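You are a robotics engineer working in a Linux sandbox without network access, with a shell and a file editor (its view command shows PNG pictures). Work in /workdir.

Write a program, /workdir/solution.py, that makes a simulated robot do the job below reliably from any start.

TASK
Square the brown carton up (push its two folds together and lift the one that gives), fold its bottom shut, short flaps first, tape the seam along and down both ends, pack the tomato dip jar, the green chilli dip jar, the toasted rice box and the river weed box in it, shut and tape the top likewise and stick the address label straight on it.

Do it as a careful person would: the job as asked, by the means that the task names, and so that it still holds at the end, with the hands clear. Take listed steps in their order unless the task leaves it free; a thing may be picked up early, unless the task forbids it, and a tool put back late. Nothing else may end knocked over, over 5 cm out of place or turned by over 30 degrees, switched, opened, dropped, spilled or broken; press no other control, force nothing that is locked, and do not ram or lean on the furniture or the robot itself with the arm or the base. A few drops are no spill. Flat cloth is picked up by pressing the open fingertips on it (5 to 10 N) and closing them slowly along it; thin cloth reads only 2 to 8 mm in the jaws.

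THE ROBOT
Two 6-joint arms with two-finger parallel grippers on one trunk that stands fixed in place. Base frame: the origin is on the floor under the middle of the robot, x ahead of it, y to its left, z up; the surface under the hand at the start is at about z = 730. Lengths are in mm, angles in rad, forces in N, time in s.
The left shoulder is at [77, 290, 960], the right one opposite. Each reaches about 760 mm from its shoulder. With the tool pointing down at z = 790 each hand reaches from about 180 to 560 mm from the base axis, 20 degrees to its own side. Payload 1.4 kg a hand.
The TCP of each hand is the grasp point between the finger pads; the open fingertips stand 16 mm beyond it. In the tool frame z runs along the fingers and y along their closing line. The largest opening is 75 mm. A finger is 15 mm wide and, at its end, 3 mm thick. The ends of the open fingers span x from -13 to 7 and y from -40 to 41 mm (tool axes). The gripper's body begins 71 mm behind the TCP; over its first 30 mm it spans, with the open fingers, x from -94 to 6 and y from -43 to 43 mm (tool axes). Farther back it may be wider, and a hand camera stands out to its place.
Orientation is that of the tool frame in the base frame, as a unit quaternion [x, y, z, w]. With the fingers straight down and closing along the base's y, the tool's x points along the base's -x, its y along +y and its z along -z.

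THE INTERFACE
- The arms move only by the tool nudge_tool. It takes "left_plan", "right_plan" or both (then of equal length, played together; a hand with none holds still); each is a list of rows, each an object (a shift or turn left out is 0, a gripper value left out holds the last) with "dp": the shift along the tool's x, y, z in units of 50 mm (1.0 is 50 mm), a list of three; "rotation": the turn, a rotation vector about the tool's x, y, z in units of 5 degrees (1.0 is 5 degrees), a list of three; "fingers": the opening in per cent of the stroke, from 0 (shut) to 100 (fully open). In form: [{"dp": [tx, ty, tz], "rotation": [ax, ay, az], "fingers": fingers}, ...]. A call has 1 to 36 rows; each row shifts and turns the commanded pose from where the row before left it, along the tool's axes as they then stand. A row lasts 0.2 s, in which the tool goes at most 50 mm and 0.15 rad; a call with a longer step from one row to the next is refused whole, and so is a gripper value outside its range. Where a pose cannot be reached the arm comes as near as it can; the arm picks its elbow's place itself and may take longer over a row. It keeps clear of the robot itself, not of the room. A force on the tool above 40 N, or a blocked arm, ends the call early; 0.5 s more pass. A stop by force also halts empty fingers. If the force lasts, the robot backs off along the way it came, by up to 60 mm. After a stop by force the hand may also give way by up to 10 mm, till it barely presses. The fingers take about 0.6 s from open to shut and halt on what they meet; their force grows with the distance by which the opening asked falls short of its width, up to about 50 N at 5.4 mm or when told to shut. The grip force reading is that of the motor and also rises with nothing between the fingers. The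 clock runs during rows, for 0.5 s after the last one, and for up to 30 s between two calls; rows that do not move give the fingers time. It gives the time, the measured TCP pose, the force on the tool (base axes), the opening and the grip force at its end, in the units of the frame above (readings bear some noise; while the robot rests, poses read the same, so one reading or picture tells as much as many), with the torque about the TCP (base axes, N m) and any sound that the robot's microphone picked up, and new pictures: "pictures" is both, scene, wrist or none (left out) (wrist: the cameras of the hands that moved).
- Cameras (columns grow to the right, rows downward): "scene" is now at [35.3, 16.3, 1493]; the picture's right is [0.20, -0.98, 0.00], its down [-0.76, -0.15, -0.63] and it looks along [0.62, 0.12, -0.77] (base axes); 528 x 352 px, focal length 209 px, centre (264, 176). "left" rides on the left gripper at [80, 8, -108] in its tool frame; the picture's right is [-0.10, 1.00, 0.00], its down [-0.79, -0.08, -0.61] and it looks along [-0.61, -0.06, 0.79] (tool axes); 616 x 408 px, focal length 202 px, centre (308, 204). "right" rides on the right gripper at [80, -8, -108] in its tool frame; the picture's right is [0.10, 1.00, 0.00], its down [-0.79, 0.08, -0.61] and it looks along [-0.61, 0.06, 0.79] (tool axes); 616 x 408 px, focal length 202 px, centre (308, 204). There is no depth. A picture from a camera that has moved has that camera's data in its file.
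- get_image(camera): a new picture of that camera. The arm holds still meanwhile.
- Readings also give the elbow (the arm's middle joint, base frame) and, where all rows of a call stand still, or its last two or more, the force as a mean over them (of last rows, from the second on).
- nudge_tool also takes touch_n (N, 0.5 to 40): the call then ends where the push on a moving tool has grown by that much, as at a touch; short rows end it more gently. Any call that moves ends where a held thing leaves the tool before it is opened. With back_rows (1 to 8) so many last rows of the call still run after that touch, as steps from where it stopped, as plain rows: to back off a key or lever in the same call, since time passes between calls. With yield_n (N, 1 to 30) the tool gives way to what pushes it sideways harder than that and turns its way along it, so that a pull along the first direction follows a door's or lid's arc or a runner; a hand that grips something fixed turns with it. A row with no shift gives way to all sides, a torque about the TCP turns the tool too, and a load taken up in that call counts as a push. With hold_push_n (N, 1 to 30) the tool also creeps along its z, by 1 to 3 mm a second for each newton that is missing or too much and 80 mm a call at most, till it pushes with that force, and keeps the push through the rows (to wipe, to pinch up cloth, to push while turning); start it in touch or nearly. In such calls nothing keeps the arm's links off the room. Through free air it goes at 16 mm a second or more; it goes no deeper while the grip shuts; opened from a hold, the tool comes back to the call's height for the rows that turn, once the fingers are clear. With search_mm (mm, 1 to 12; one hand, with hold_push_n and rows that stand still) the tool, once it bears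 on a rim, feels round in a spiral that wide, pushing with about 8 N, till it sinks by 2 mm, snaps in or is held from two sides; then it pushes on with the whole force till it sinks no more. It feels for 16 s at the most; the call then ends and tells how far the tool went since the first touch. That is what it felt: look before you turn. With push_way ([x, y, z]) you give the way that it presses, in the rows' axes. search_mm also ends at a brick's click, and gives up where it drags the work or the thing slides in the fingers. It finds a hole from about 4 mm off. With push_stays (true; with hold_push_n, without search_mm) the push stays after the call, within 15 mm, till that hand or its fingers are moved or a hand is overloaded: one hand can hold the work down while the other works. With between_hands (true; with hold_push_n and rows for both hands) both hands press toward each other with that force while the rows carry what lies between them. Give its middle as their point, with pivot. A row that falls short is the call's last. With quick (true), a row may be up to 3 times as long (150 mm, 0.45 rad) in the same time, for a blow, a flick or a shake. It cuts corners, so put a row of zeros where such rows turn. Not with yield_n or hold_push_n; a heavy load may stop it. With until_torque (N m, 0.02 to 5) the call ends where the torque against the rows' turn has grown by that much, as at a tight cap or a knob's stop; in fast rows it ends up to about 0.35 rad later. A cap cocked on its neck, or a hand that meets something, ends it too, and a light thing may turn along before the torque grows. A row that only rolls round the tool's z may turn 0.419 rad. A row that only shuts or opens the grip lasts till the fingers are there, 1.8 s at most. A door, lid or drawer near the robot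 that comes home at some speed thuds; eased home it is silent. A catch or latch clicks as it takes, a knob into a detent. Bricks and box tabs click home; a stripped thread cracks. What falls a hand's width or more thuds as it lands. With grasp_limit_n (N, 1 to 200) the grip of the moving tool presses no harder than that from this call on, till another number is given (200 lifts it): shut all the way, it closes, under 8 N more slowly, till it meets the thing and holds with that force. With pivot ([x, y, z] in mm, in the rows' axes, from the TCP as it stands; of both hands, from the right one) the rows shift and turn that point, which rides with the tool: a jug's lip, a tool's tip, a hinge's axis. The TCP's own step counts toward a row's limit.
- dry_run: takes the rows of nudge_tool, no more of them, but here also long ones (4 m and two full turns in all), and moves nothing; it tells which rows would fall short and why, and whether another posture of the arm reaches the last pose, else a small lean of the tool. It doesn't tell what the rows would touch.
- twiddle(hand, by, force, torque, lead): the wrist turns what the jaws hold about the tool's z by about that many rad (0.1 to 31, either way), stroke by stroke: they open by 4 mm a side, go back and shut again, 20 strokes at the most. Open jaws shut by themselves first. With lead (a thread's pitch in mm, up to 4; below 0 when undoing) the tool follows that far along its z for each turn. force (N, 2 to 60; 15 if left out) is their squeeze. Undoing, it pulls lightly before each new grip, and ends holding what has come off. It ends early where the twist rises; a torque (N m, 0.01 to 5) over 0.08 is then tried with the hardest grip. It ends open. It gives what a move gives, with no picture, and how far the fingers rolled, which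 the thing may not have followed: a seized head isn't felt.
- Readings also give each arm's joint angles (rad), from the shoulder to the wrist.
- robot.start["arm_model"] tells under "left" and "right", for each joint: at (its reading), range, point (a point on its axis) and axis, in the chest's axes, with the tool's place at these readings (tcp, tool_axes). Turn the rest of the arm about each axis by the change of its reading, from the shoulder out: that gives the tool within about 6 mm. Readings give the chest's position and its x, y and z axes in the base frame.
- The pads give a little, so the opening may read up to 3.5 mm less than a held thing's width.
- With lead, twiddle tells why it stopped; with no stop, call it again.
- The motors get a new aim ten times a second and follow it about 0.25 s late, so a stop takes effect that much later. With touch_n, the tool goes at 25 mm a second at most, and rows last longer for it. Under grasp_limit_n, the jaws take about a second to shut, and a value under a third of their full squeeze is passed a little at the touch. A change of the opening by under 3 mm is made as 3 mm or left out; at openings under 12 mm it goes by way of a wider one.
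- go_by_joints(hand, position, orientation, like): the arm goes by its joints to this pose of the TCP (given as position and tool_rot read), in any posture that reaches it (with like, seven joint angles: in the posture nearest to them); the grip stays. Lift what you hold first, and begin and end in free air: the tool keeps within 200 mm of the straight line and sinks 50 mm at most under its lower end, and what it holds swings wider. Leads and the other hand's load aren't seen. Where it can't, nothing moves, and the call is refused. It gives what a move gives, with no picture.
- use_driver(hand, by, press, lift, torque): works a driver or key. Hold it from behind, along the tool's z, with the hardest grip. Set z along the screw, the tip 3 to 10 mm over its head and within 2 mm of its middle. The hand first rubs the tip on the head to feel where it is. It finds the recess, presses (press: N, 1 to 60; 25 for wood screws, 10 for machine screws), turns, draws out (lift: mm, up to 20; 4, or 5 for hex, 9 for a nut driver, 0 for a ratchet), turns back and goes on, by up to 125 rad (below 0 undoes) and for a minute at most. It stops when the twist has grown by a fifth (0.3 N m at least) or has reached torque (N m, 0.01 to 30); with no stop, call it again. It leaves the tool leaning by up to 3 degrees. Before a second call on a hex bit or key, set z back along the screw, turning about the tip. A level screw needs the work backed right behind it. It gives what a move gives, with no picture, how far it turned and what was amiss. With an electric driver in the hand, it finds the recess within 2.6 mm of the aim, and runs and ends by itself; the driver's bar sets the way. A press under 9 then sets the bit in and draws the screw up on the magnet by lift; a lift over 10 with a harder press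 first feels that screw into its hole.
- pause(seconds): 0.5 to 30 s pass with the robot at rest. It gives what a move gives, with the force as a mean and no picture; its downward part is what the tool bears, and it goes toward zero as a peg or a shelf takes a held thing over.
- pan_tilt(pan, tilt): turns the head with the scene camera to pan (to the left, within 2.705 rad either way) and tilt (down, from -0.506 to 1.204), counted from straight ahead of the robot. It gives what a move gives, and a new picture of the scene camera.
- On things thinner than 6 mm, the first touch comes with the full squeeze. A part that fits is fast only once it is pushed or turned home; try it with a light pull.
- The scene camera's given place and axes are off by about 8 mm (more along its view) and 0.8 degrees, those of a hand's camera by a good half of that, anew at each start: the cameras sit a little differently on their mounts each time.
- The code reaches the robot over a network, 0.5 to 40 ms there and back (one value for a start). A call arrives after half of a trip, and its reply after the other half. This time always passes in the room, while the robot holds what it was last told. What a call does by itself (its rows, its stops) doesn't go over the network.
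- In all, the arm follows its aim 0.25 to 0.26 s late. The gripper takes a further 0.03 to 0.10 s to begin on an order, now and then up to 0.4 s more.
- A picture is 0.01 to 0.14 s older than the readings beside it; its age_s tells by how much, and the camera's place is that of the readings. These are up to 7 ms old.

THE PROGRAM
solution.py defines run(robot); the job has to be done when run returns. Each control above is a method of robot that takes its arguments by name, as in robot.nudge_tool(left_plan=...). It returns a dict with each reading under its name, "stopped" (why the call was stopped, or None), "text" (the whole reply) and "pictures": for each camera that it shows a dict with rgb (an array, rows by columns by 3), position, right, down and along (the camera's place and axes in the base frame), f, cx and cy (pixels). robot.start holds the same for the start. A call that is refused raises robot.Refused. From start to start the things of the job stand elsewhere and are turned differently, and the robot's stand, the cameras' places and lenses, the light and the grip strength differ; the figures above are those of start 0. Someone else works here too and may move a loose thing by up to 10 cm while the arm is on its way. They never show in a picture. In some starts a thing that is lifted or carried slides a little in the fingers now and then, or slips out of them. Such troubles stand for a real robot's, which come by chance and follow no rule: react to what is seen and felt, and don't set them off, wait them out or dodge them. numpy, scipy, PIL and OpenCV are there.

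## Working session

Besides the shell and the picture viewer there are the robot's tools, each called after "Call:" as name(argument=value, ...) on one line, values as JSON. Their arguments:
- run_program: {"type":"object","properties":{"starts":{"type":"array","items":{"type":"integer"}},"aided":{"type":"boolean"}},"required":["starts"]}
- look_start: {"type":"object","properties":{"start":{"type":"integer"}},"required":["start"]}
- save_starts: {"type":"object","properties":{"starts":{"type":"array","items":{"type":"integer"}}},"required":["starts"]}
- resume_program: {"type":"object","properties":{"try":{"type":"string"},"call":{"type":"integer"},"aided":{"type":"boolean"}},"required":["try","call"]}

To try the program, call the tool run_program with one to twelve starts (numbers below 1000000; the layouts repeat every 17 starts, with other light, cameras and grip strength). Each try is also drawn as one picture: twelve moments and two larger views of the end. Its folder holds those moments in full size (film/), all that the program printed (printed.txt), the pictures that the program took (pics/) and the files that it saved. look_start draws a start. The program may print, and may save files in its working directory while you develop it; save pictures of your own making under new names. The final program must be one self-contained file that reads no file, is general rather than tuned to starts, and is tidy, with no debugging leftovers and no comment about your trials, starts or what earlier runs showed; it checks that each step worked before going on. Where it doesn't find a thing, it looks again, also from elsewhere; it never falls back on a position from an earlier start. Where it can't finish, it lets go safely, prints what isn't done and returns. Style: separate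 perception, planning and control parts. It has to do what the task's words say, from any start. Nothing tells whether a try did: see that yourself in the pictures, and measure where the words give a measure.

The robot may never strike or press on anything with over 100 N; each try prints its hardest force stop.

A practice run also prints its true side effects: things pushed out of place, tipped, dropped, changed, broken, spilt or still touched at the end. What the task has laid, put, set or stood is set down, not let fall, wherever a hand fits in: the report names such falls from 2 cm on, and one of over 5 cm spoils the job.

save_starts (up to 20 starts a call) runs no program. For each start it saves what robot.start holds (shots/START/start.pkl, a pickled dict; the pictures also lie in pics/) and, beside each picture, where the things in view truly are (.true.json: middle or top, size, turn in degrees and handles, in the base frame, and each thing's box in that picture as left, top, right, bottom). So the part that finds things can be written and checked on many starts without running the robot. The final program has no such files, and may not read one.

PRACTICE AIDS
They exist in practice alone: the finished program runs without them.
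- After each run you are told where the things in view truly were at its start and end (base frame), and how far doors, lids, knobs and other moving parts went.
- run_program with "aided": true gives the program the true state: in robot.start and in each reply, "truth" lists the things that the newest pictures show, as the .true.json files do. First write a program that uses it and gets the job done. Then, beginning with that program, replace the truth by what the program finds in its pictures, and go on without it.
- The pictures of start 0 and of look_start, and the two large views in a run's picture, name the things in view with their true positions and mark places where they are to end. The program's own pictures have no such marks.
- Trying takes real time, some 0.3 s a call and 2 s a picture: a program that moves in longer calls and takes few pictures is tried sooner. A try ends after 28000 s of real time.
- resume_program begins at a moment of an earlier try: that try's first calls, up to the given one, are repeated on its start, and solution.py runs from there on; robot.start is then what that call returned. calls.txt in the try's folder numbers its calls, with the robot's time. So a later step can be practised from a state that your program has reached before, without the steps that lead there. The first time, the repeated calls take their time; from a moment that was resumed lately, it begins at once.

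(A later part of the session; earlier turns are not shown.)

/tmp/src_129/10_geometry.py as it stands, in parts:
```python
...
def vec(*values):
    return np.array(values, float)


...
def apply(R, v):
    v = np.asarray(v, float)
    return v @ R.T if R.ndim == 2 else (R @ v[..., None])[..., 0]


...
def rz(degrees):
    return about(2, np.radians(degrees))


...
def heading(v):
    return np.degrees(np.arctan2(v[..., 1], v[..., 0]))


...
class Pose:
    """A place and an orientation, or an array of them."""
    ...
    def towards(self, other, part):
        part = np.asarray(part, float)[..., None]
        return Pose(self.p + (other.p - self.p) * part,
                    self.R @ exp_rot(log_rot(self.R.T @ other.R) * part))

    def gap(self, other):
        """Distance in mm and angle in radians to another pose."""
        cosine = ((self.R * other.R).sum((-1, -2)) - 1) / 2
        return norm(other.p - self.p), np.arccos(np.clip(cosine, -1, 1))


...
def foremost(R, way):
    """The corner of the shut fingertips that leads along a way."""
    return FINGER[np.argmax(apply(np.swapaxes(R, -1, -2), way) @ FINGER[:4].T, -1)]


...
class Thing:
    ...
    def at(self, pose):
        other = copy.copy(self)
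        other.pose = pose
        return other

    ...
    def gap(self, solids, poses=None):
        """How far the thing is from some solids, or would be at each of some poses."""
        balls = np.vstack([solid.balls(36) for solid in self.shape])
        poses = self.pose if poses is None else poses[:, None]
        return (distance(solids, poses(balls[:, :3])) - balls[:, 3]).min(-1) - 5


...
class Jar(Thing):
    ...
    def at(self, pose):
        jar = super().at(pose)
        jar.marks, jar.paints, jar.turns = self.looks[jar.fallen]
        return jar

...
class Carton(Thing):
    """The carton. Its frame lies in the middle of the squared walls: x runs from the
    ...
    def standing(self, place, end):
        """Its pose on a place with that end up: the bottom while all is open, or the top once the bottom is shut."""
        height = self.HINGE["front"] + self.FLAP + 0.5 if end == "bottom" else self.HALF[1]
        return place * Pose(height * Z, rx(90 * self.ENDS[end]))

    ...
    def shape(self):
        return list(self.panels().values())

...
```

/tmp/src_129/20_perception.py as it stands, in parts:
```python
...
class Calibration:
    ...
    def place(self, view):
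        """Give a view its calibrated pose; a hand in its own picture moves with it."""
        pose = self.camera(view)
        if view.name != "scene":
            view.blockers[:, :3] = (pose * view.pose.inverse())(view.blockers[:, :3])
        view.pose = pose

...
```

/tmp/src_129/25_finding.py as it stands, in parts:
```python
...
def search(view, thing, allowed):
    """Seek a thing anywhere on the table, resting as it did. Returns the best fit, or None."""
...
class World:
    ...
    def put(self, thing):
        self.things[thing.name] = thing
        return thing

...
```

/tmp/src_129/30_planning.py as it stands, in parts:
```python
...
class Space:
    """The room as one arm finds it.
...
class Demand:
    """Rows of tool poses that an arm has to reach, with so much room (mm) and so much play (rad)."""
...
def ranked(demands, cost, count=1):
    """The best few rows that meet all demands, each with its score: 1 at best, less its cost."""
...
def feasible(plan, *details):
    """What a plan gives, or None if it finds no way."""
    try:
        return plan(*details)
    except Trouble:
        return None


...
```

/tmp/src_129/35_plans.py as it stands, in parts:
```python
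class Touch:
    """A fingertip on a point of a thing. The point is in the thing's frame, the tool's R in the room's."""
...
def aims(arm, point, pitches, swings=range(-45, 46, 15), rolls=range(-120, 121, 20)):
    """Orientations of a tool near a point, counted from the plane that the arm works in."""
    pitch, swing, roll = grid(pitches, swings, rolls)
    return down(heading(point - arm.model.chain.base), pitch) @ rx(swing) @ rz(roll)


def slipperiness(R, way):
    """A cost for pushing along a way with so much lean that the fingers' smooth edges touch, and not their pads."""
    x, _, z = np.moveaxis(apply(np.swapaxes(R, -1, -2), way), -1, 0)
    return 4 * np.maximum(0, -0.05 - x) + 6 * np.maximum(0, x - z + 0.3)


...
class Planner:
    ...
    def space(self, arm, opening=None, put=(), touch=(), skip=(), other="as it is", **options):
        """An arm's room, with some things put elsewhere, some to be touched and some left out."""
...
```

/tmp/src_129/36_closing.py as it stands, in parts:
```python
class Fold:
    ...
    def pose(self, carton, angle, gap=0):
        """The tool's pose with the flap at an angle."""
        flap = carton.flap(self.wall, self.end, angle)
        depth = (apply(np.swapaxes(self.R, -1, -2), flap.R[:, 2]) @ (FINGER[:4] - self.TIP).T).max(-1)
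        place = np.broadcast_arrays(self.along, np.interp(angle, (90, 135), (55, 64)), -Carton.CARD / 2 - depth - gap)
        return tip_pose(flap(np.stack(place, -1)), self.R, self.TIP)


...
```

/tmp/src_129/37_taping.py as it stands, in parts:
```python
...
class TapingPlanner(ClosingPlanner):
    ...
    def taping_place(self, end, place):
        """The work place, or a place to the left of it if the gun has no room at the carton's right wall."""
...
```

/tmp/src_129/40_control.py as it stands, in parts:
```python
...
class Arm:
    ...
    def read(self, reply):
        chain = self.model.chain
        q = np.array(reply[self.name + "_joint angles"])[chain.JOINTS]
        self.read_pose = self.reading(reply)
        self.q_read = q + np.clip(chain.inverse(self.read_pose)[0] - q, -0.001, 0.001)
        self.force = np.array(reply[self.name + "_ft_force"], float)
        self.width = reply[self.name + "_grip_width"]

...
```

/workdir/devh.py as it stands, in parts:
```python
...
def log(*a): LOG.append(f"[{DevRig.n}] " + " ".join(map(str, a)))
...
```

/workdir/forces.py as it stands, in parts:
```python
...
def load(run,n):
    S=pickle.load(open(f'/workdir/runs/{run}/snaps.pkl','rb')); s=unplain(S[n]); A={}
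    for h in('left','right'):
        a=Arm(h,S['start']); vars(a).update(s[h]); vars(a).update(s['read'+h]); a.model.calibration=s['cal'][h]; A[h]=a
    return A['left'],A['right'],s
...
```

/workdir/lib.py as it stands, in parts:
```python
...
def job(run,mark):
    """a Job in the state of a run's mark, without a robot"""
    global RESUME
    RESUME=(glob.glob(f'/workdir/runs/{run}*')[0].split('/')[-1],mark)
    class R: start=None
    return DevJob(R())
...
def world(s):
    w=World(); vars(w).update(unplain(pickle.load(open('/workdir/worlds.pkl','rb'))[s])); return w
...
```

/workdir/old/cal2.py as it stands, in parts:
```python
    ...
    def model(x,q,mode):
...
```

```bash
cd /workdir; grep -n "J0\|@" devh.py | cut -c1-220; python - <<'EOF'
import glob,re
for f in sorted(glob.glob('runs/12[2-8]*/log.txt')):
    L=open(f).read().split('\n')
    for i,l in enumerate(L):
        if 'plan crease' in l:
            for k in range(i+1,min(i+14,len(L))):
                if 'plan ' in L[k]: break
                if re.match(r'\[\d+\]\s+L .*p\[-0. -0. -8.\]',L[k]):
                    row=[]
                    for m in L[k:k+4]:
                        a=re.search(r'lag\[(.*?)\]',m); J=re.search(r'J([\d.]+)@(\d)',m)
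                        row.append(('%s %s'%([int(float(x)) for x in a[1].split()],J[1] if J else '-') if a else m[8:40]).ljust(22))
                    z=re.search(r'L \[(.*?)\]',L[k])[1].split()[-1]
                    print(f[5:16].ljust(12),z,*row); break
EOF
```

```text
55:    return c.at(Pose(B.mean(0) - R @ A.mean(0), R))
74:        finally: log("    ", *[f"{a.name[0].upper()} {a.pose(FINGERTIP).round(0)} lag{(a.goal(FINGERTIP) - a.pose(FINGERTIP)).round(0)}" + f" p{a.push.round(0)} F{a.force.round(0)}" * bool(a.push.any()) + f" w{a.width
122_start34  985. [-1, 3, -7] 0.11       [13, 13, -15] -        [3, -3, 11] 0.12       [8, -3, -8] -         
122_start34  910. [0, 4, -7] 0.11        [14, 14, -14] -        [-2, 2, 3] 0.13        [7, -1, -7] -         
122_start35  987. [-1, 2, -8] -          [12, 14, -16] 0.12     [2, -7, 23] -          [8, -4, -9] -         
122_start35  913. [-1, 1, -7] 0.12       [20, 21, -19] -        [-5, -3, 10] 0.12      [6, -6, -9] -         
122_start36  982. [0, 2, -5] 0.12        [11, 10, -14] 0.12     [8, -7, 27] -          [10, -3, -8] -        
122_start38  984. [-2, 5, -6] 0.13       [10, 17, -16] 0.13     [5, -5, 21] -          [8, 0, -7] -          
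122_start38  911. [2, 5, -8] -           [22, 23, -17] 0.11     [-1, 1, 6] 0.13        [8, -2, -8] -         
122_start39  984. [0, 3, -7] 0.14        [11, 12, -15] 0.13     [4, -5, 18] 0.12       [6, -3, -9] -         
122_start39  908. [0, 3, -6] -           [11, 14, -14] -        [0, -5, 15] -          [10, -3, -7] -        
122_start40  985. [-2, 2, -7] 0.12       [11, 13, -14] 0.11     [3, -5, 18] -          [7, -3, -6] -         
122_start41  985. [-2, 5, -7] 0.13       [10, 16, -14] 0.14     [8, -7, 30] -          [8, 1, -7] -          
122_start41  832. [9, -5, 19] -          [7, -6, -8] -          [2, -1, 6] -           nd ['left'] carton [ 489. -135. 
122_start41  908. [0, 4, -7] -           [13, 16, -12] -        [0, 4, 1] 0.12         [10, 0, -6] -         
122_start42  985. [-2, 3, -5] 0.13       [13, 15, -14] 0.13     [6, -6, 31] -          [11, -3, -6] -        
122_start43  985. [-2, 3, -6] 0.14       [12, 15, -14] 0.12     [3, -4, 13] -          [8, -3, -7] -         
122_start43  910. [-2, 2, -7] -          [14, 16, -13] -        [-1, 3, 5] 0.11        [11, -2, -6] -        
122_start47  984. [0, 4, -5] 0.14        [12, 16, -15] 0.14     [9, -8, 35] -          [7, 1, -9] 0.11       
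122_start49  986. [0, 5, -7] 0.13        [11, 12, -16] 0.11     [4, -7, 28] -          [6, -1, -8] -         
123_start36  983. [-2, 3, -6] 0.13       [12, 13, -15] 0.12     [0, -3, 8] 0.12        [5, -4, -8] -         
123_start36  908. [-1, 1, -7] -          [14, 14, -14] -        [0, -4, 10] 0.11       [12, -8, -6] -        
123_start37  985. [-2, 2, -6] 0.12       [11, 11, -15] -        [7, -8, 23] -          [8, -4, -9] -         
123_start37  910. [0, 2, -9] -           [13, 15, -17] -        [-1, -2, 8] 0.11       [10, -5, -9] -        
123_start40  985. [-3, 4, -6] 0.13       [9, 15, -15] 0.12      [9, -9, 33] -          [6, 0, -8] -          
123_start40  910. [0, 2, -8] 0.11        [12, 13, -16] -        [-1, -5, 12] 0.12      [10, -6, -8] -        
123_start42  985. [-1, 5, -7] 0.14       [11, 16, -17] 0.12     [7, -7, 22] -          [10, 0, -9] -         
123_start44  982. [2, 2, -5] 0.12        [14, 13, -12] 0.11     [7, -7, 18] -          [12, -4, -6] -        
123_start44  907. [-1, 4, -7] -          [15, 17, -11] -        [1, 5, 5] -            [14, -1, -5] -        
123_start46  985. [0, 3, -7] 0.14        [12, 13, -15] 0.14     [10, -11, 31] -        [8, -2, -9] -         
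123_start46  830. [6, -4, 22] -          [4, -4, -4] -          [1, 2, -3] -           nd ['left'] carton [ 495. -134. 
123_start46  909. [-1, 2, -7] 0.11       [18, 21, -17] -        [-2, -1, 11] 0.13      [7, -2, -8] -         
123_start47  984. [-2, 3, -4] 0.14       [11, 16, -13] 0.12     [7, -9, 35] -          [7, 2, -7] -          
123_start47  910. [-3, 3, -7] -          [10, 15, -16] -        [2, -8, 25] -          [12, -5, -6] -        
123_start48  988. [-3, 3, -10] 0.14      [11, 15, -18] 0.12     [7, -9, 26] -          [7, -2, -10] -        
123_start48  912. [0, 0, -8] 0.11        [14, 12, -17] 0.11     [-3, -2, 3] 0.13       [8, -6, -9] -         
123_start49  987. [0, 3, -6] 0.14        [12, 11, -14] 0.12     [6, -9, 21] -          [11, -6, -7] -        
123_start49  912. [0, 3, -7] 0.13        [22, 21, -16] -        [2, -1, 7] 0.12        [11, -4, -9] -        
123_start50  986. [-3, 3, -9] 0.13       [9, 15, -18] 0.13      [8, -8, 32] -          [6, 1, -11] -         
123_start50  910. [-4, 1, -8] -          [11, 16, -17] -        [-4, -1, 9] 0.13       [7, -3, -9] -         
125_start53  983. [-1, 3, -5] 0.12       [11, 10, -13] -        [5, -7, 25] -          [9, -4, -6] -         
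125_start53  909. [2, 1, -6] -           [20, 17, -15] -        [-1, -1, 6] 0.12       [7, -3, -7] -         
125_start68  985. [1, 2, -7] 0.13        [15, 13, -15] 0.14     [7, -6, 13] 0.13       [7, -1, -9] -         
125_start68  910. [0, 2, -7] -           [13, 13, -15] -        [-1, -2, 8] 0.12       [10, -4, -8] -        
125_start69  987. [-1, 0, -8] 0.14       [12, 10, -16] 0.14     [8, -10, 28] -         [8, -4, -9] -         
125_start71  986. [-1, 6, -6] 0.14       [11, 16, -15] 0.12     [6, -7, 22] -          [8, -1, -7] -         
125_start72  984. [0, 3, -7] 0.15        [12, 13, -15] 0.12     [2, -2, 4] 0.13        [6, -2, -8] -         
125_start73  984. [1, 0, -7] 0.13        [14, 10, -15] 0.13     [7, -11, 22] 0.12      [7, -4, -8] -         
125_start74  982. [0, 0, -4] -           [12, 12, -14] 0.12     [3, -4, 9] -           [10, -5, -6] -        
125_start74  910. [-1, 1, -5] 0.12       [13, 13, -14] -        [-1, -2, 5] 0.12       [7, -5, -8] -         
125_start75  906. [7, -14, 20] -         [1, -12, -8] -         [2, -1, 3] -           nd ['left'] carton [ 485. -132. 
125_start75  984. [-2, 3, -7] 0.14       [11, 15, -15] 0.13     [6, -9, 26] 0.11       [9, -2, -7] -         
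125_start75  909. [-2, 3, -7] -          [13, 15, -14] -        [-3, 1, 4] 0.12        [6, -2, -6] -         
125_start76  985. [-1, 1, -6] 0.14       [12, 12, -13] 0.13     [7, -11, 23] -         [8, -4, -9] -         
125_start76  910. [1, 1, -7] -           [13, 13, -14] -        [2, -5, 8] 0.12        [12, -4, -8] -        
125_start77  984. [-1, 2, -4] 0.12       [13, 13, -12] 0.12     [2, -1, 11] -          [8, -2, -6] -         
125_start79  985. [-2, 2, -8] 0.15       [12, 12, -15] 0.13     [7, -9, 24] 0.11       [6, -3, -10] -        
125_start79  910. [-2, 4, -10] 0.12      [13, 17, -12] -        [1, 4, 6] 0.12         [13, -1, -7] -        
125_start80  984. [0, 3, -5] 0.13        [13, 12, -12] 0.12     [2, -2, 13] 0.12       [8, -4, -5] -         
126_start81  908. [5, -12, 18] -         [-3, -8, -11] -        [0, 0, 2] -            nd ['left'] carton [ 495. -135. 
126_start81  986. [-3, 4, -8] 0.14       [10, 15, -17] 0.15     [8, -9, 33] 0.11       [5, 2, -10] -         
126_start81  911. [-1, 3, -9] 0.12       [10, 14, -16] 0.11     [0, -3, 8] 0.13        [10, -4, -9] -        
126_start82  988. [-3, 4, -10] 0.16       STOP stopped in row 15 (left ha [0, 0, 0] -             fold1 Trouble('a move ended ear
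126_start82  987. [-3, 4, -11] 0.15      [9, 16, -20] 0.15      [9, -8, 29] -          [4, 2, -13] -         
126_start82  913. [0, 0, -8] 0.12        [19, 21, -18] -        [7, 9, -21] -          [-4, 22, -63] 0.12    
126_start82  913. [-2, 5, -10] 0.13      [17, 23, -21] 0.12     [5, -6, 19] -          [10, -2, -12] -       
126_start83  986. [0, 4, -9] 0.13        [14, 14, -15] 0.13     [4, -4, 11] 0.12       [7, -1, -8] -         
126_start85  987. [0, 6, -10] 0.14       [13, 16, -15] 0.13     [10, -8, 32] -         [7, 2, -9] -          
126_start85  910. [1, 2, -8] 0.13        [15, 15, -15] 0.12     [0, 0, 4] 0.14         [12, -5, -8] -        
126_start86  987. [-2, 2, -9] 0.14       [9, 14, -18] 0.13      [7, -10, 29] -         [6, -1, -11] -        
126_start86  914. [0, -1, -9] -          [18, 18, -18] 0.11     [5, 8, -22] -           STOP stopped in row 15 (left ha
126_start86  914. [-2, 4, -9] 0.13       [16, 22, -19] 0.11     [7, -8, 27] -          [10, 1, -10] -        
126_start87  983. [0, 2, -5] 0.14        [14, 11, -14] 0.12     [8, -9, 27] -          [8, -2, -7] -         
126_start87  908. [2, 1, -6] 0.11        [23, 19, -15] -        [2, -3, 5] 0.12        [11, -4, -8] -        
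126_start88  986. [-2, 2, -6] 0.15       [13, 12, -14] 0.13     [6, -8, 22] 0.12       [6, -3, -8] -         
126_start88  911. [1, 2, -8] 0.11        [14, 14, -15] -        [0, -1, 4] 0.12        [11, -4, -8] -        
126_start89  985. [0, 2, -7] 0.14        [14, 12, -15] 0.14     [3, -1, 2] 0.14        [6, -2, -8] -         
126_start89  910. [0, 1, -7] 0.11        [15, 14, -13] 0.12     [0, 2, 4] 0.13         [11, -3, -6] -        
126_start90  984. [-2, 3, -6] 0.14       [11, 13, -14] 0.13     [9, -11, 31] -         [5, -1, -8] -         
126_start90  909. [0, 1, -8] -           [13, 13, -15] -        [-2, -1, 4] 0.12       [6, -3, -8] -         
126_start91  909. [5, -10, 18] -         [-3, -6, -10] -        [-2, 1, 5] -           nd ['left'] carton [ 490. -126. 
126_start91  985. [0, 1, -6] 0.14        [10, 13, -16] 0.13     [7, -9, 22] 0.11       [6, -2, -8] -         
126_start91  912. [0, 0, -7] 0.12        [13, 11, -14] 0.11     [-3, -3, 6] 0.13       [9, -7, -7] -         
126_start92  906. [6, -12, 20] -         [0, -11, -8] -         [2, -1, 1] -           nd ['left'] carton [ 486. -134. 
126_start92  984. [1, 3, -6] 0.13        [12, 12, -15] 0.13     [6, -6, 15] 0.12       [7, -2, -8] -         
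126_start92  910. [-1, 3, -8] -          [14, 16, -15] -        [-1, 2, 2] 0.12        [6, -1, -7] -         
128_start10  987. [-1, 1, -8] 0.13       [11, 12, -17] 0.13     [6, -8, 24] 0.11       [7, -3, -9] -         
128_start10  985. [-2, 4, -7] 0.14       [10, 13, -14] 0.13     [5, -8, 30] 0.12       [3, 1, -8] -          
128_start10  987. [-1, 1, -9] 0.14       [13, 13, -17] 0.13     [7, -10, 23] 0.11      [8, -3, -9] -         
128_start10  985. [0, 4, -6] 0.14        [13, 13, -13] 0.13     [7, -8, 23] 0.12       [7, -1, -7] -         
128_start10  984. [0, 4, -7] 0.14        [11, 15, -17] 0.14     [7, -8, 26] -          [6, -1, -9] -         
```

```bash
cd /workdir; cat > /tmp/ends.py <<'EOF'
import cv2,numpy as np,glob,json,sys
run=sys.argv[1]; out=[]
for d in sorted(glob.glob(f'/workdir/runs/{run}_start*')):
    f=sorted(glob.glob(d+'/pics/*_scene.png'),key=lambda s:int(s.split('/')[-1].split('_')[0]))[-1]
    im=cv2.imread(f); c=json.load(open(f[:-4]+'.json')) if glob.glob(f[:-4]+'.json') else None
    if c is None:
        c=json.load(open(sorted(glob.glob(d+'/pics/*_scene.json'))[-1]))
    p=np.array([515,-125,800])-c['position']; u=c['cx']+c['f']*(p@c['right'])/(p@c['along']); v=c['cy']+c['f']*(p@c['down'])/(p@c['along'])
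    film=cv2.imread(sorted(glob.glob(d+'/film/*.png'))[-1])
    a=cv2.getRectSubPix(im,(96,80),(float(u),float(v))); a=cv2.resize(a,(384,320),interpolation=cv2.INTER_CUBIC)
    cv2.putText(a,d.split('start')[-1],(4,16),0,.6,(0,0,255),2); out.append(a)
while len(out)%4: out.append(0*out[0])
cv2.imwrite('/workdir/pics/a.png',np.vstack([np.hstack(out[i:i+4]) for i in range(0,len(out),4)]))
EOF
python /tmp/ends.py 129
```

```text
(no output)
```

View /workdir/pics/a.png

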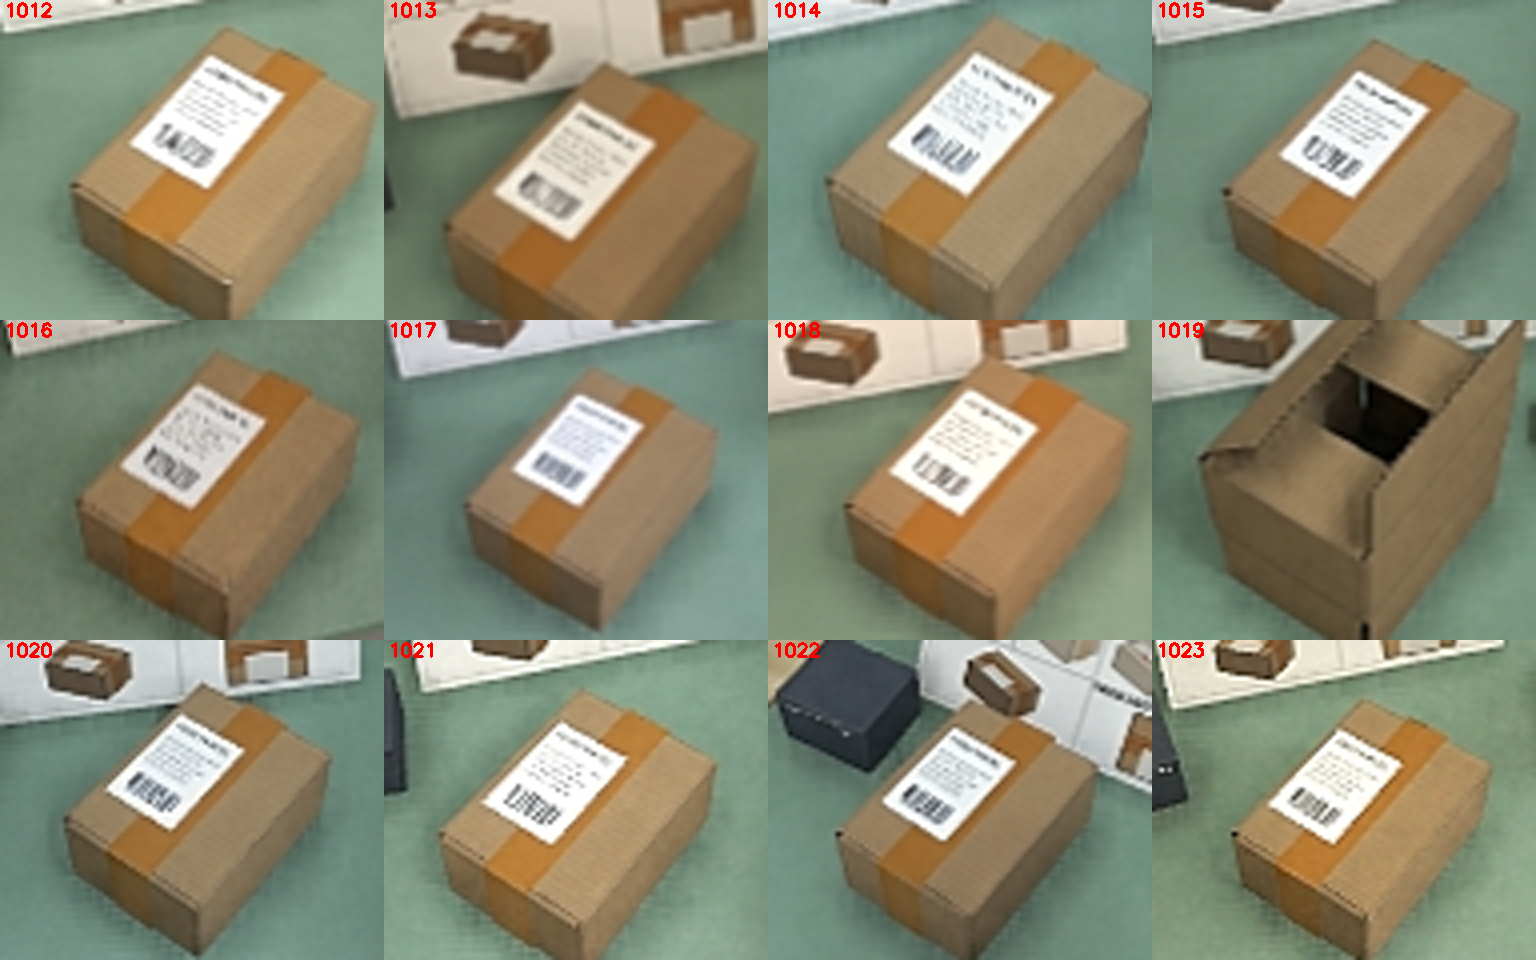

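```bash
cd /workdir; cat > /tmp/seq.py <<'EOF'
import cv2,numpy as np,glob,sys
d=glob.glob(f'/workdir/runs/{sys.argv[1]}')[0]; lo,hi=int(sys.argv[2]),int(sys.argv[3]); cam=sys.argv[4] if len(sys.argv)>4 else 'scene'
fs=sorted([f for f in glob.glob(d+f'/pics/*_{cam}.png') if lo<=int(f.split('/')[-1].split('_')[0])<=hi],key=lambda s:int(s.split('/')[-1].split('_')[0]))
if len(fs)>20: fs=[fs[int(i)] for i in np.linspace(0,len(fs)-1,20)]
out=[]
for f in fs:
    im=cv2.imread(f); h,w=im.shape[:2]
    a=cv2.resize(im[40:300,130:455] if cam=='scene' else im,(320,256),interpolation=cv2.INTER_AREA); cv2.putText(a,f.split('/')[-1][:-4],(4,16),0,.5,(0,0,255),2); out.append(a)
while len(out)%5: out.append(0*out[0])
cv2.imwrite('/workdir/pics/a.png',np.vstack([np.hstack(out[i:i+5]) for i in range(0,len(out),5)]))
EOF
ls runs/129_start1022/pics | grep png | sort -n | tail -1; python /tmp/seq.py 129_start1022 1040 1170; cat fuzz.py | head -50
```

```text
1287_right.png
"""fuzz.py first last [p]: the kinematic stand-in with random worlds, calibrations, drifts and moves; logs in /tmp/fz"""
import pickle,os,numpy as np,sys,io,contextlib,time,glob
a0,a1=int(sys.argv[1]),int(sys.argv[2]); HARD=float(sys.argv[3]) if len(sys.argv)>3 else 1
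D=f'/tmp/fz/w{os.getpid()}'; os.makedirs(D,exist_ok=True)
txt=''.join(open(f).read() for f in sorted(glob.glob('/workdir/src/*.py')))+open('/workdir/devh.py').read(); open(D+'/s.py','w').write(txt); os.chdir(D)
src=compile(txt,D+'/s.py','exec')
if not os.path.exists('/tmp/fz/pool.pkl'):
    cals,worlds=[],list(pickle.load(open('/workdir/worlds.pkl','rb')).items())
    for r in sorted(glob.glob('/workdir/runs/1[12][0-9]_start*/snaps.pkl')):
        s=pickle.load(open(r,'rb')).get('survey')
        if s and r>'/workdir/runs/119': cals.append(s['cal'])
        if s and r>'/workdir/runs/123': worlds.append((int(r.split('start')[1].split('/')[0])%17,s['world']))
    pickle.dump((cals,worlds),open('/tmp/fz/pool.pkl','wb'))
cals,worlds=pickle.load(open('/tmp/fz/pool.pkl','rb'))
fake=open('/workdir/fake.py').read(); Fsrc=fake[fake.index('    class F:'):fake.index('    def find(')]
def one(seed):
    rnd=np.random.default_rng(seed); S,W=worlds[seed%len(worlds)]; cal=cals[rnd.integers(len(cals))]
    g={}; exec(src,g); Pose,Rot,rz,log=g['Pose'],g['Rotation'],g['rz'],g['log']; g['START']=S
    ns=dict(g=g,S=S,Pose=Pose,Rot=Rot,pickle=pickle,np=np,sys=sys); exec('if 1:\n'+Fsrc,ns); F=ns['F']
    st=dict(noise=np.zeros(4),moves=int(rnd.random()<.5*HARD),low=[])
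    def shifted(t,d): return t.at(Pose(t.pose.p+d[:3],rz(d[3])@t.pose.R))
    def find(self,thing,*a,**k):
        w=self.world; C=isinstance(thing,g['Carton'])
        if C:
            n=rnd.normal(size=4)*(2,2,1.5,.6); thing=shifted(thing,n-st['noise']*(1,1,st.get('z')==round(thing.pose.p[2],3),1)); st['noise']=n; st['z']=round(thing.pose.p[2],3)
            if not a or rnd.random()<.3:
                if rnd.random()<.3 and not any(x.busy for x in g['ARMS'].values()): thing=shifted(thing,HARD*rnd.normal(size=4)*(5,5,0,1.5))
        elif thing.name!='address label' and not w['carton'].contains(thing): thing=shifted(thing,rnd.normal(size=4)*(2,2,0,2))
        if st['moves'] and thing.name!='address label' and a and rnd.random()<.06 and not any(x.busy for x in g['ARMS'].values()) and (C or not w['carton'].contains(thing)) and sys._getframe(3).f_code.co_name=='approach':
            for _ in range(30):
                d=rnd.normal(size=2); t=shifted(thing,np.r_[d/np.linalg.norm(d)*rnd.uniform(30,100),0,0]); b=t.balls(Pose())
                if (g['distance'](w.solids('table',t.name),b[:,:3])-b[:,3]).min()>3 and w.table.inset(b[:,:3]).min()>(-30 if C else 5):
                    log('MOVED',t.name,t.pose.p-thing.pose.p); thing=t; st['moves']-=1; break
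        return w.put(thing)
    def survey(j):
        vars(j.world).update(g['unplain'](W))
        for h,a in j.rig.arms.items(): a.model.calibration=cal[h].copy(); a.q_goal=a.model.true_joints(a.q_command)
        j.park(j.left,j.right); j.place=j.plan.work_place()
    play=g['Rig'].play
    def checked(self,steps,o):
        for a,rows in steps.items():
            q=np.array([r[0] for r in rows]); m=a.model.inverse(a.model.forward(q))[1]
            if m.min()<0.0 and np.ptp(q,axis=0).max()>.01:
                names=[f.name for f in __import__('traceback').extract_stack()]; names=[n for n in names[names.index('logged')+1:] if n not in('play','checked','move','move_all','bear')] if 'logged' in names else ['?']
                log('TIGHT',a.name,round(m.min(),2),*names); st['low'].append(f'{a.name[0]}:{"/".join(names[-2:])}:{m.min():.2f}')
        return play(self,steps,o)
    g['Rig'].play=checked
    E=g['Eyes']; E.find=find; E.check_grip=lambda *a:True; E.taped_share=lambda *a:1; E.fit=lambda self,v,t,*a:type('F',(),dict(thing=t)); g['Job'].survey=survey; E.refresh=lambda *a:0; E.find_among=lambda self,G,*a:self.world.put(G[0]); g['TRIES']=4; g['FAKE']=True
    o=io.StringIO(); t=time.time()
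    with contextlib.redirect_stdout(o): g['run'](F())
```

View /workdir/pics/a.png

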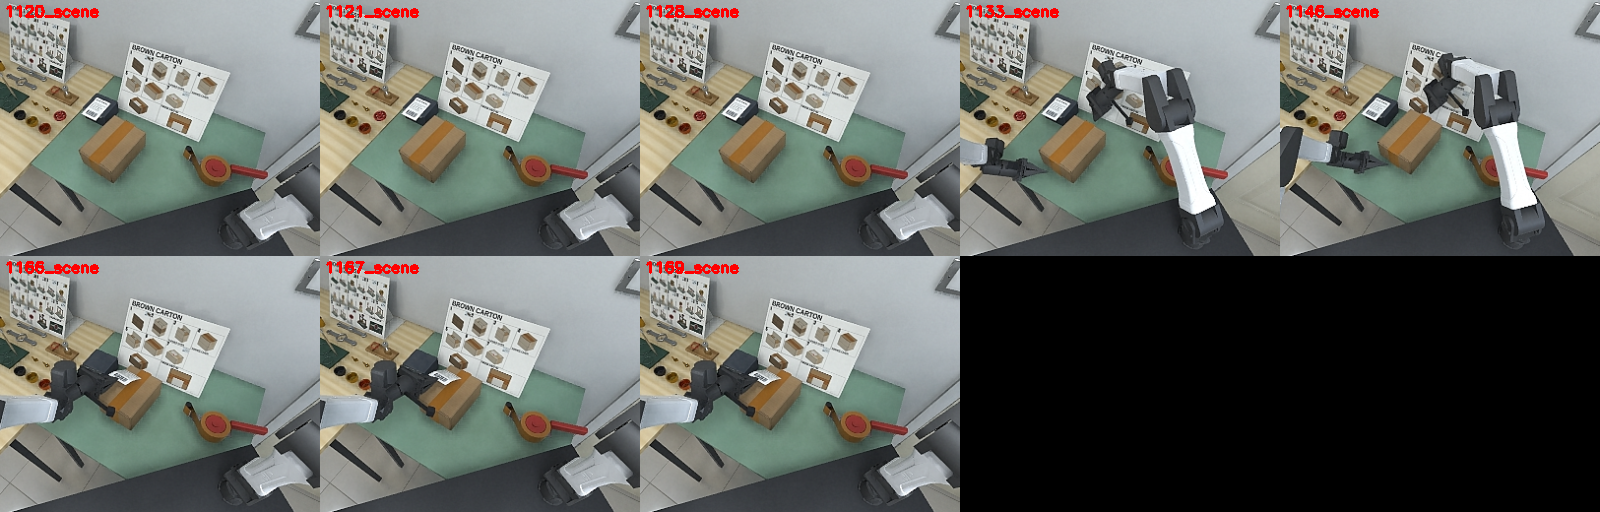

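```bash
cd /workdir; python /tmp/seq.py 129_start1022 925 1040; ls -d runs/12[2-6]_start{2,19,36,53,70,87} 2>/dev/null
```

```text
runs/122_start36
runs/123_start36
runs/125_start53
runs/126_start87
```

View /workdir/pics/a.png

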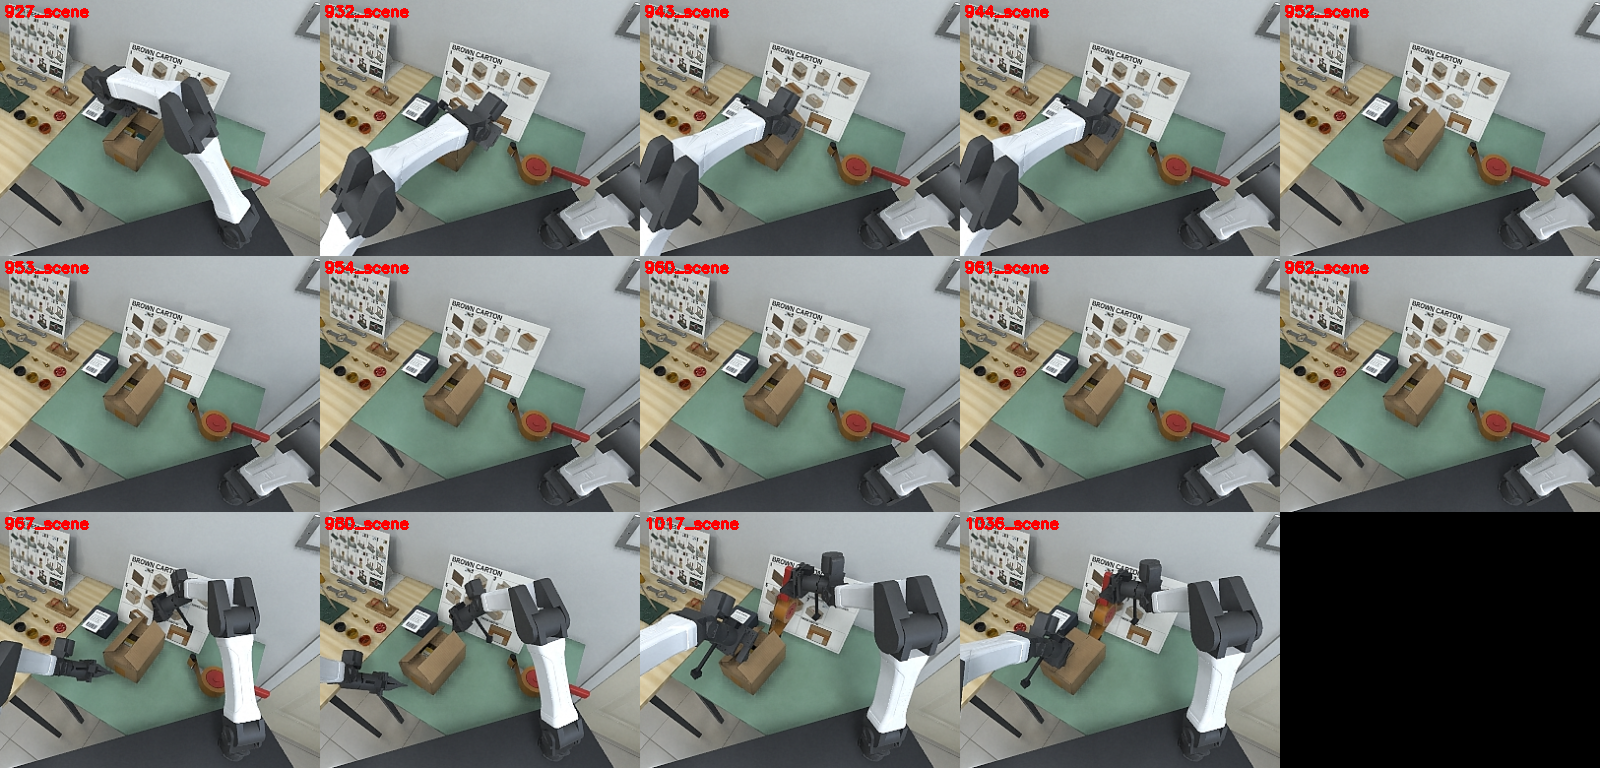

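```bash
cd /workdir; export OMP_NUM_THREADS=1 OPENBLAS_NUM_THREADS=1
cat > /tmp/s.py <<'EOF'
from lib import *
np.set_printoptions(precision=2,suppress=True)
rng=np.random.default_rng(0)
for run in ('126_start87','125_start53','123_start36'):
    j=job(run,'fold2'); P=j.plan; c0=j.carton
    tp=P.taping_place('top',j.place); print(run,'place',j.place.p,heading(j.place.R[:,0]),'tp',tp.p,'carton',c0.pose.p,c0.flaps)
    for k in range(12):
        d=rng.uniform(-1,1,3)*(25,25,6)*(k>0)
        c=P.world.put(c0.at(Pose(c0.pose.p+(d[0],d[1],0),rz(d[2])@c0.pose.R)))
        goal=c.standing(tp,'top'); t=time.time()
        r=feasible(P.pinch,20*Y,c.pose.towards(goal,np.linspace(0,1,3)))
        print('  ',d.round(),bool(r),round(time.time()-t,1),flush=True)
EOF
timeout 280 python - < /tmp/s.py
```

```text
126_start87 place [ 485. -130.  730.] -50.0 tp [465. -50. 730.] carton [ 492.03 -146.18  778.65] {('front', 'bottom'): 90, ('front', 'top'): np.float64(49.42016747727684), ('right', 'bottom'): 90, ('right', 'top'): np.float64(85.0522442655689), ('back', 'bottom'): 90, ('back', 'top'): np.float64(50.304524684188216), ('left', 'bottom'): 90, ('left', 'top'): np.float64(79.51933826879265)}
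   [ 0. -0. -0.] True 0.1
   [-24.  16.   5.] True 0.1
   [ 5. 11.  1.] True 0.1
   [22. 16. -6.] False 0.3
   [ 18. -23.   3.] False 0.3
   [-16.  18.   0.] True 0.1
   [-10.  -4.  -6.] True 0.2
   [-19.   9.   2.] True 0.1
   [ 6. -6.  6.] False 0.4
   [24.  9.  2.] False 0.3
   [ 9. -6. -4.] False 0.3
   [11.  1. -2.] False 0.3
125_start53 place [ 485. -130.  730.] -50.0 tp [465. -50. 730.] carton [ 492.62 -141.43  778.79] {('front', 'bottom'): 90, ('front', 'top'): np.float64(49.35516764343373), ('right', 'bottom'): 90, ('right', 'top'): np.float64(80.41642182359935), ('back', 'bottom'): 90, ('back', 'top'): np.float64(50.54351220059886), ('left', 'bottom'): 90, ('left', 'top'): np.float64(79.45900092240481)}
   [-0.  0.  0.] True 0.1
   [-7.  4. -2.] True 0.1
   [ 5. -8. -1.] False 0.3
   [ 20. -14.   1.] False 0.3
   [-21.  17.   3.] True 0.1
   [-13.  19.  -5.] True 0.1
   [ -8. -17.  -1.] False 0.3
   [ 15. -13.  -5.] False 0.3
   [ -5. -15.  -5.] False 0.3
   [  4. -10.   2.] False 0.3
   [-15.  22.  -2.] True 0.1
   [-20.   6.   5.] True 0.1
123_start36 place [ 485. -130.  730.] -50.0 tp [465. -50. 730.] carton [ 487.79 -138.48  779.48] {('front', 'bottom'): 90, ('front', 'top'): np.float64(47.3974917926745), ('right', 'bottom'): 90, ('right', 'top'): np.float64(86.5471448092044), ('back', 'bottom'): 90, ('back', 'top'): np.float64(49.22344106857404), ('left', 'bottom'): 90, ('left', 'top'): np.float64(78.94935629125905)}
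   [-0.  0. -0.] True 0.1
   [-4.  6.  6.] True 0.2
   [22. -2.  3.] False 0.3
   [-0.  1.  3.] True 0.1
   [-4. 12.  3.] True 0.1
   [ 22. -19.   3.] False 0.3
   [21. 23. -6.] True 0.1
   [18. 24.  5.] True 0.1
   [-18.  24.   5.] True 0.1
   [16. -1. -3.] False 0.3
   [15. 21. -3.] True 0.1
   [ 2. -3.  5.] False 0.4
```

```bash
cd /workdir; export OMP_NUM_THREADS=1 OPENBLAS_NUM_THREADS=1
cat > /tmp/s.py <<'EOF'
from lib import *
np.set_printoptions(precision=2,suppress=True)
def pinch(self, at, frames, gap=35):
        carton, touches, half = self.world["carton"], {}, len(frames.p) // 2; out=[]
        for arm, side in ((self.right, 1), (self.left, -1)):
            point, way = at + side * Carton.HALF[0] * X, -side * carton.pose.R[:, 0]
            R = aims(arm, carton.pose(point), range(0, 81, 8), range(-48, 49, 8), range(-120, 121, 10))
            R = R[apply(np.swapaxes(R, 1, 2), way)[:, 0] > 0.08]
            touch = Touch(point, R, foremost(R, way))
            demands = [Demand(self.space(arm, 0, touch=[carton.at(frames[i])], other=None),
                              [touch.pose(frames[i], back * side * frames[i].R[:, 0]) for back in (0, gap * (i <= 0))], 8, 0.2)
                       for i in (0, half // 2, half, 3 * half // 2, -1)]
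            leading = [arm.model.leading(touch.pose(frames[i]), self.PINCH * way, touch.tip) for i in (0, half, -1)]
            demands.append(Demand(Space(arm.model, 0, []), leading, 5, 0.08))
            r=ranked(demands, leading[0].gap(touch.pose(frames[0]))[0] / 200 + slipperiness(R, way))
            out.append('%5.2f'%r[0][1] if r else '  -  ')
        return '/'.join(out)
rng=np.random.default_rng(0)
for run in ('126_start87','125_start53'):
    j=job(run,'fold2'); P=j.plan; c0=j.carton; print(c0.pose.R)
    tp=P.taping_place('top',j.place)
    for k in range(9):
        d=rng.uniform(-1,1,3)*(15,15,6)*(k>0)+(10,-10,0)
        c=P.world.put(c0.at(Pose(c0.pose.p+(d[0],d[1],0),rz(d[2])@c0.pose.R)))
        goal=c.standing(tp,'top'); fr=c.pose.towards(goal,np.linspace(0,1,3))
        print('  ',str(d.round()).ljust(18),*[pinch(P,vec(0,y,z),fr,g) for y,z,g in((20,0,35),(20,0,20),(20,45,35),(20,-45,35),(35,0,35),(35,0,20),(35,45,20),(35,-45,20))],sep=' | ',flush=True)
EOF
timeout 280 python - < /tmp/s.py; grep -n "slide_carton\|lead_pinched\|\.pinch(" src/*.py | cut -c1-160
```

```text
[[ 0.64 -0.   -0.77]
 [-0.77 -0.   -0.64]
 [-0.    1.   -0.  ]]
   | [ 10. -10.   0.]   |   -  / 0.89 | -1.56/ 0.89 |   -  / 0.86 |   -  / 0.90 | -2.59/ 0.89 | -1.11/ 0.89 | -0.61/ 0.87 | -0.98/ 0.90
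   | [-5. -1.  5.]      |   -  / 0.84 | -2.35/ 0.84 |   -  / 0.83 |   -  / 0.87 | -1.31/ 0.84 | -0.72/ 0.86 | -0.53/ 0.84 | -0.76/ 0.87
   | [13. -3.  1.]      |   -  / 0.89 | -1.52/ 0.89 |   -  / 0.86 |   -  / 0.90 | -1.56/ 0.89 | -1.06/ 0.89 | -0.57/ 0.87 | -0.70/ 0.90
   | [23. -1. -6.]      |   -  / 0.92 |   -  / 0.92 |   -  / 0.89 |   -  / 0.92 | -1.75/ 0.92 | -1.29/ 0.92 | -0.14/ 0.90 | -2.16/ 0.92
   | [ 21. -24.   3.]   |   -  / 0.86 |   -  / 0.86 |   -  / 0.83 |   -  / 0.89 |   -  / 0.87 | -3.58/ 0.87 | -1.68/ 0.84 |   -  / 0.89
   | [0. 1. 0.]         |   -  / 0.87 | -1.40/ 0.87 | -1.91/ 0.84 |   -  / 0.89 | -0.96/ 0.87 | -0.31/ 0.87 | -0.40/ 0.85 | -0.43/ 0.90
   | [  4. -12.  -6.]   |   -  / 0.91 |   -  / 0.91 |   -  / 0.89 |   -  / 0.92 | -1.83/ 0.92 | -0.95/ 0.92 | -0.41/ 0.89 | -1.08/ 0.92
   | [-1. -5.  2.]      |   -  / 0.86 | -1.72/ 0.86 |   -  / 0.84 |   -  / 0.89 | -1.53/ 0.87 | -0.85/ 0.87 | -0.75/ 0.85 | -0.76/ 0.90
   | [ 13. -13.   6.]   |   -  / 0.84 |   -  / 0.84 |   -  / 0.83 |   -  / 0.86 |   -  / 0.84 | -1.76/ 0.85 | -1.34/ 0.84 | -1.87/ 0.87
[[ 0.64 -0.   -0.77]
 [-0.77 -0.01 -0.64]
 [-0.    1.   -0.01]]
   | [ 10. -10.   0.]   |   -  / 0.89 | -1.40/ 0.89 |   -  / 0.86 |   -  / 0.90 | -2.09/ 0.89 | -0.91/ 0.89 | -0.99/ 0.87 | -0.68/ 0.91
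   | [ 16. -13.  -4.]   |   -  / 0.92 |   -  / 0.92 |   -  / 0.89 |   -  / 0.92 | -2.49/ 0.92 | -0.44/ 0.92 | -0.45/ 0.89 | -2.41/ 0.92
   | [17. -9. -2.]      |   -  / 0.89 | -1.21/ 0.89 |   -  / 0.87 |   -  / 0.92 | -1.81/ 0.90 | -0.62/ 0.90 | -0.66/ 0.87 | -1.87/ 0.92
   | [10.  2.  5.]      |   -  / 0.86 | -2.23/ 0.86 |   -  / 0.82 |   -  / 0.89 | -1.89/ 0.87 | -1.15/ 0.87 | -0.39/ 0.84 | -1.08/ 0.89
   | [ 6. -8. -2.]      |   -  / 0.89 | -1.07/ 0.89 |   -  / 0.87 |   -  / 0.92 | -1.77/ 0.90 | -0.57/ 0.90 | -0.11/ 0.87 | -1.25/ 0.92
   | [ 13. -15.  -1.]   |   -  / 0.89 |   -  / 0.89 |   -  / 0.86 |   -  / 0.92 | -2.86/ 0.90 | -0.86/ 0.90 | -0.91/ 0.87 | -2.79/ 0.92
   | [ 22. -18.   1.]   |   -  / 0.87 |   -  / 0.87 |   -  / 0.86 |   -  / 0.89 | -4.31/ 0.87 | -1.69/ 0.87 | -1.60/ 0.86 | -4.12/ 0.90
   | [-2. -0.  3.]      | -1.71/ 0.86 | -1.07/ 0.86 | -1.57/ 0.84 |   -  / 0.89 | -1.25/ 0.87 | -0.25/ 0.87 | -0.55/ 0.84 | -0.76/ 0.90
   | [ 2.  1. -5.]      | -1.59/ 0.92 | -0.52/ 0.92 | -0.89/ 0.89 |   -  / 0.92 | -0.53/ 0.92 |  0.17/ 0.92 |  0.08/ 0.90 | -0.28/ 0.92
src/60_job.py:256:                    self.slide_carton(0 * X, self.plan.upending_place(end, self.place))
src/60_job.py:282:        self.lead_pinched(Planner.PINCH_AT, self.plan.tipping, hanging=(2, 3, 4))
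src/60_job.py:284:    def slide_carton(self, at, goal):
src/60_job.py:285:        self.lead_pinched(at, lambda carton: carton.pose.towards(goal, np.linspace(0, 1, 3)))
src/60_job.py:287:    def lead_pinched(self, at, way, hanging=()):
src/60_job.py:295:            touches.update(self.plan.pinch(at, way(carton)))
src/60_job.py:326:                self.slide_carton(20 * Carton.ENDS[end] * Y, goal)
src/64_packing.py:30:                self.slide_carton(20 * Y, goal)
```

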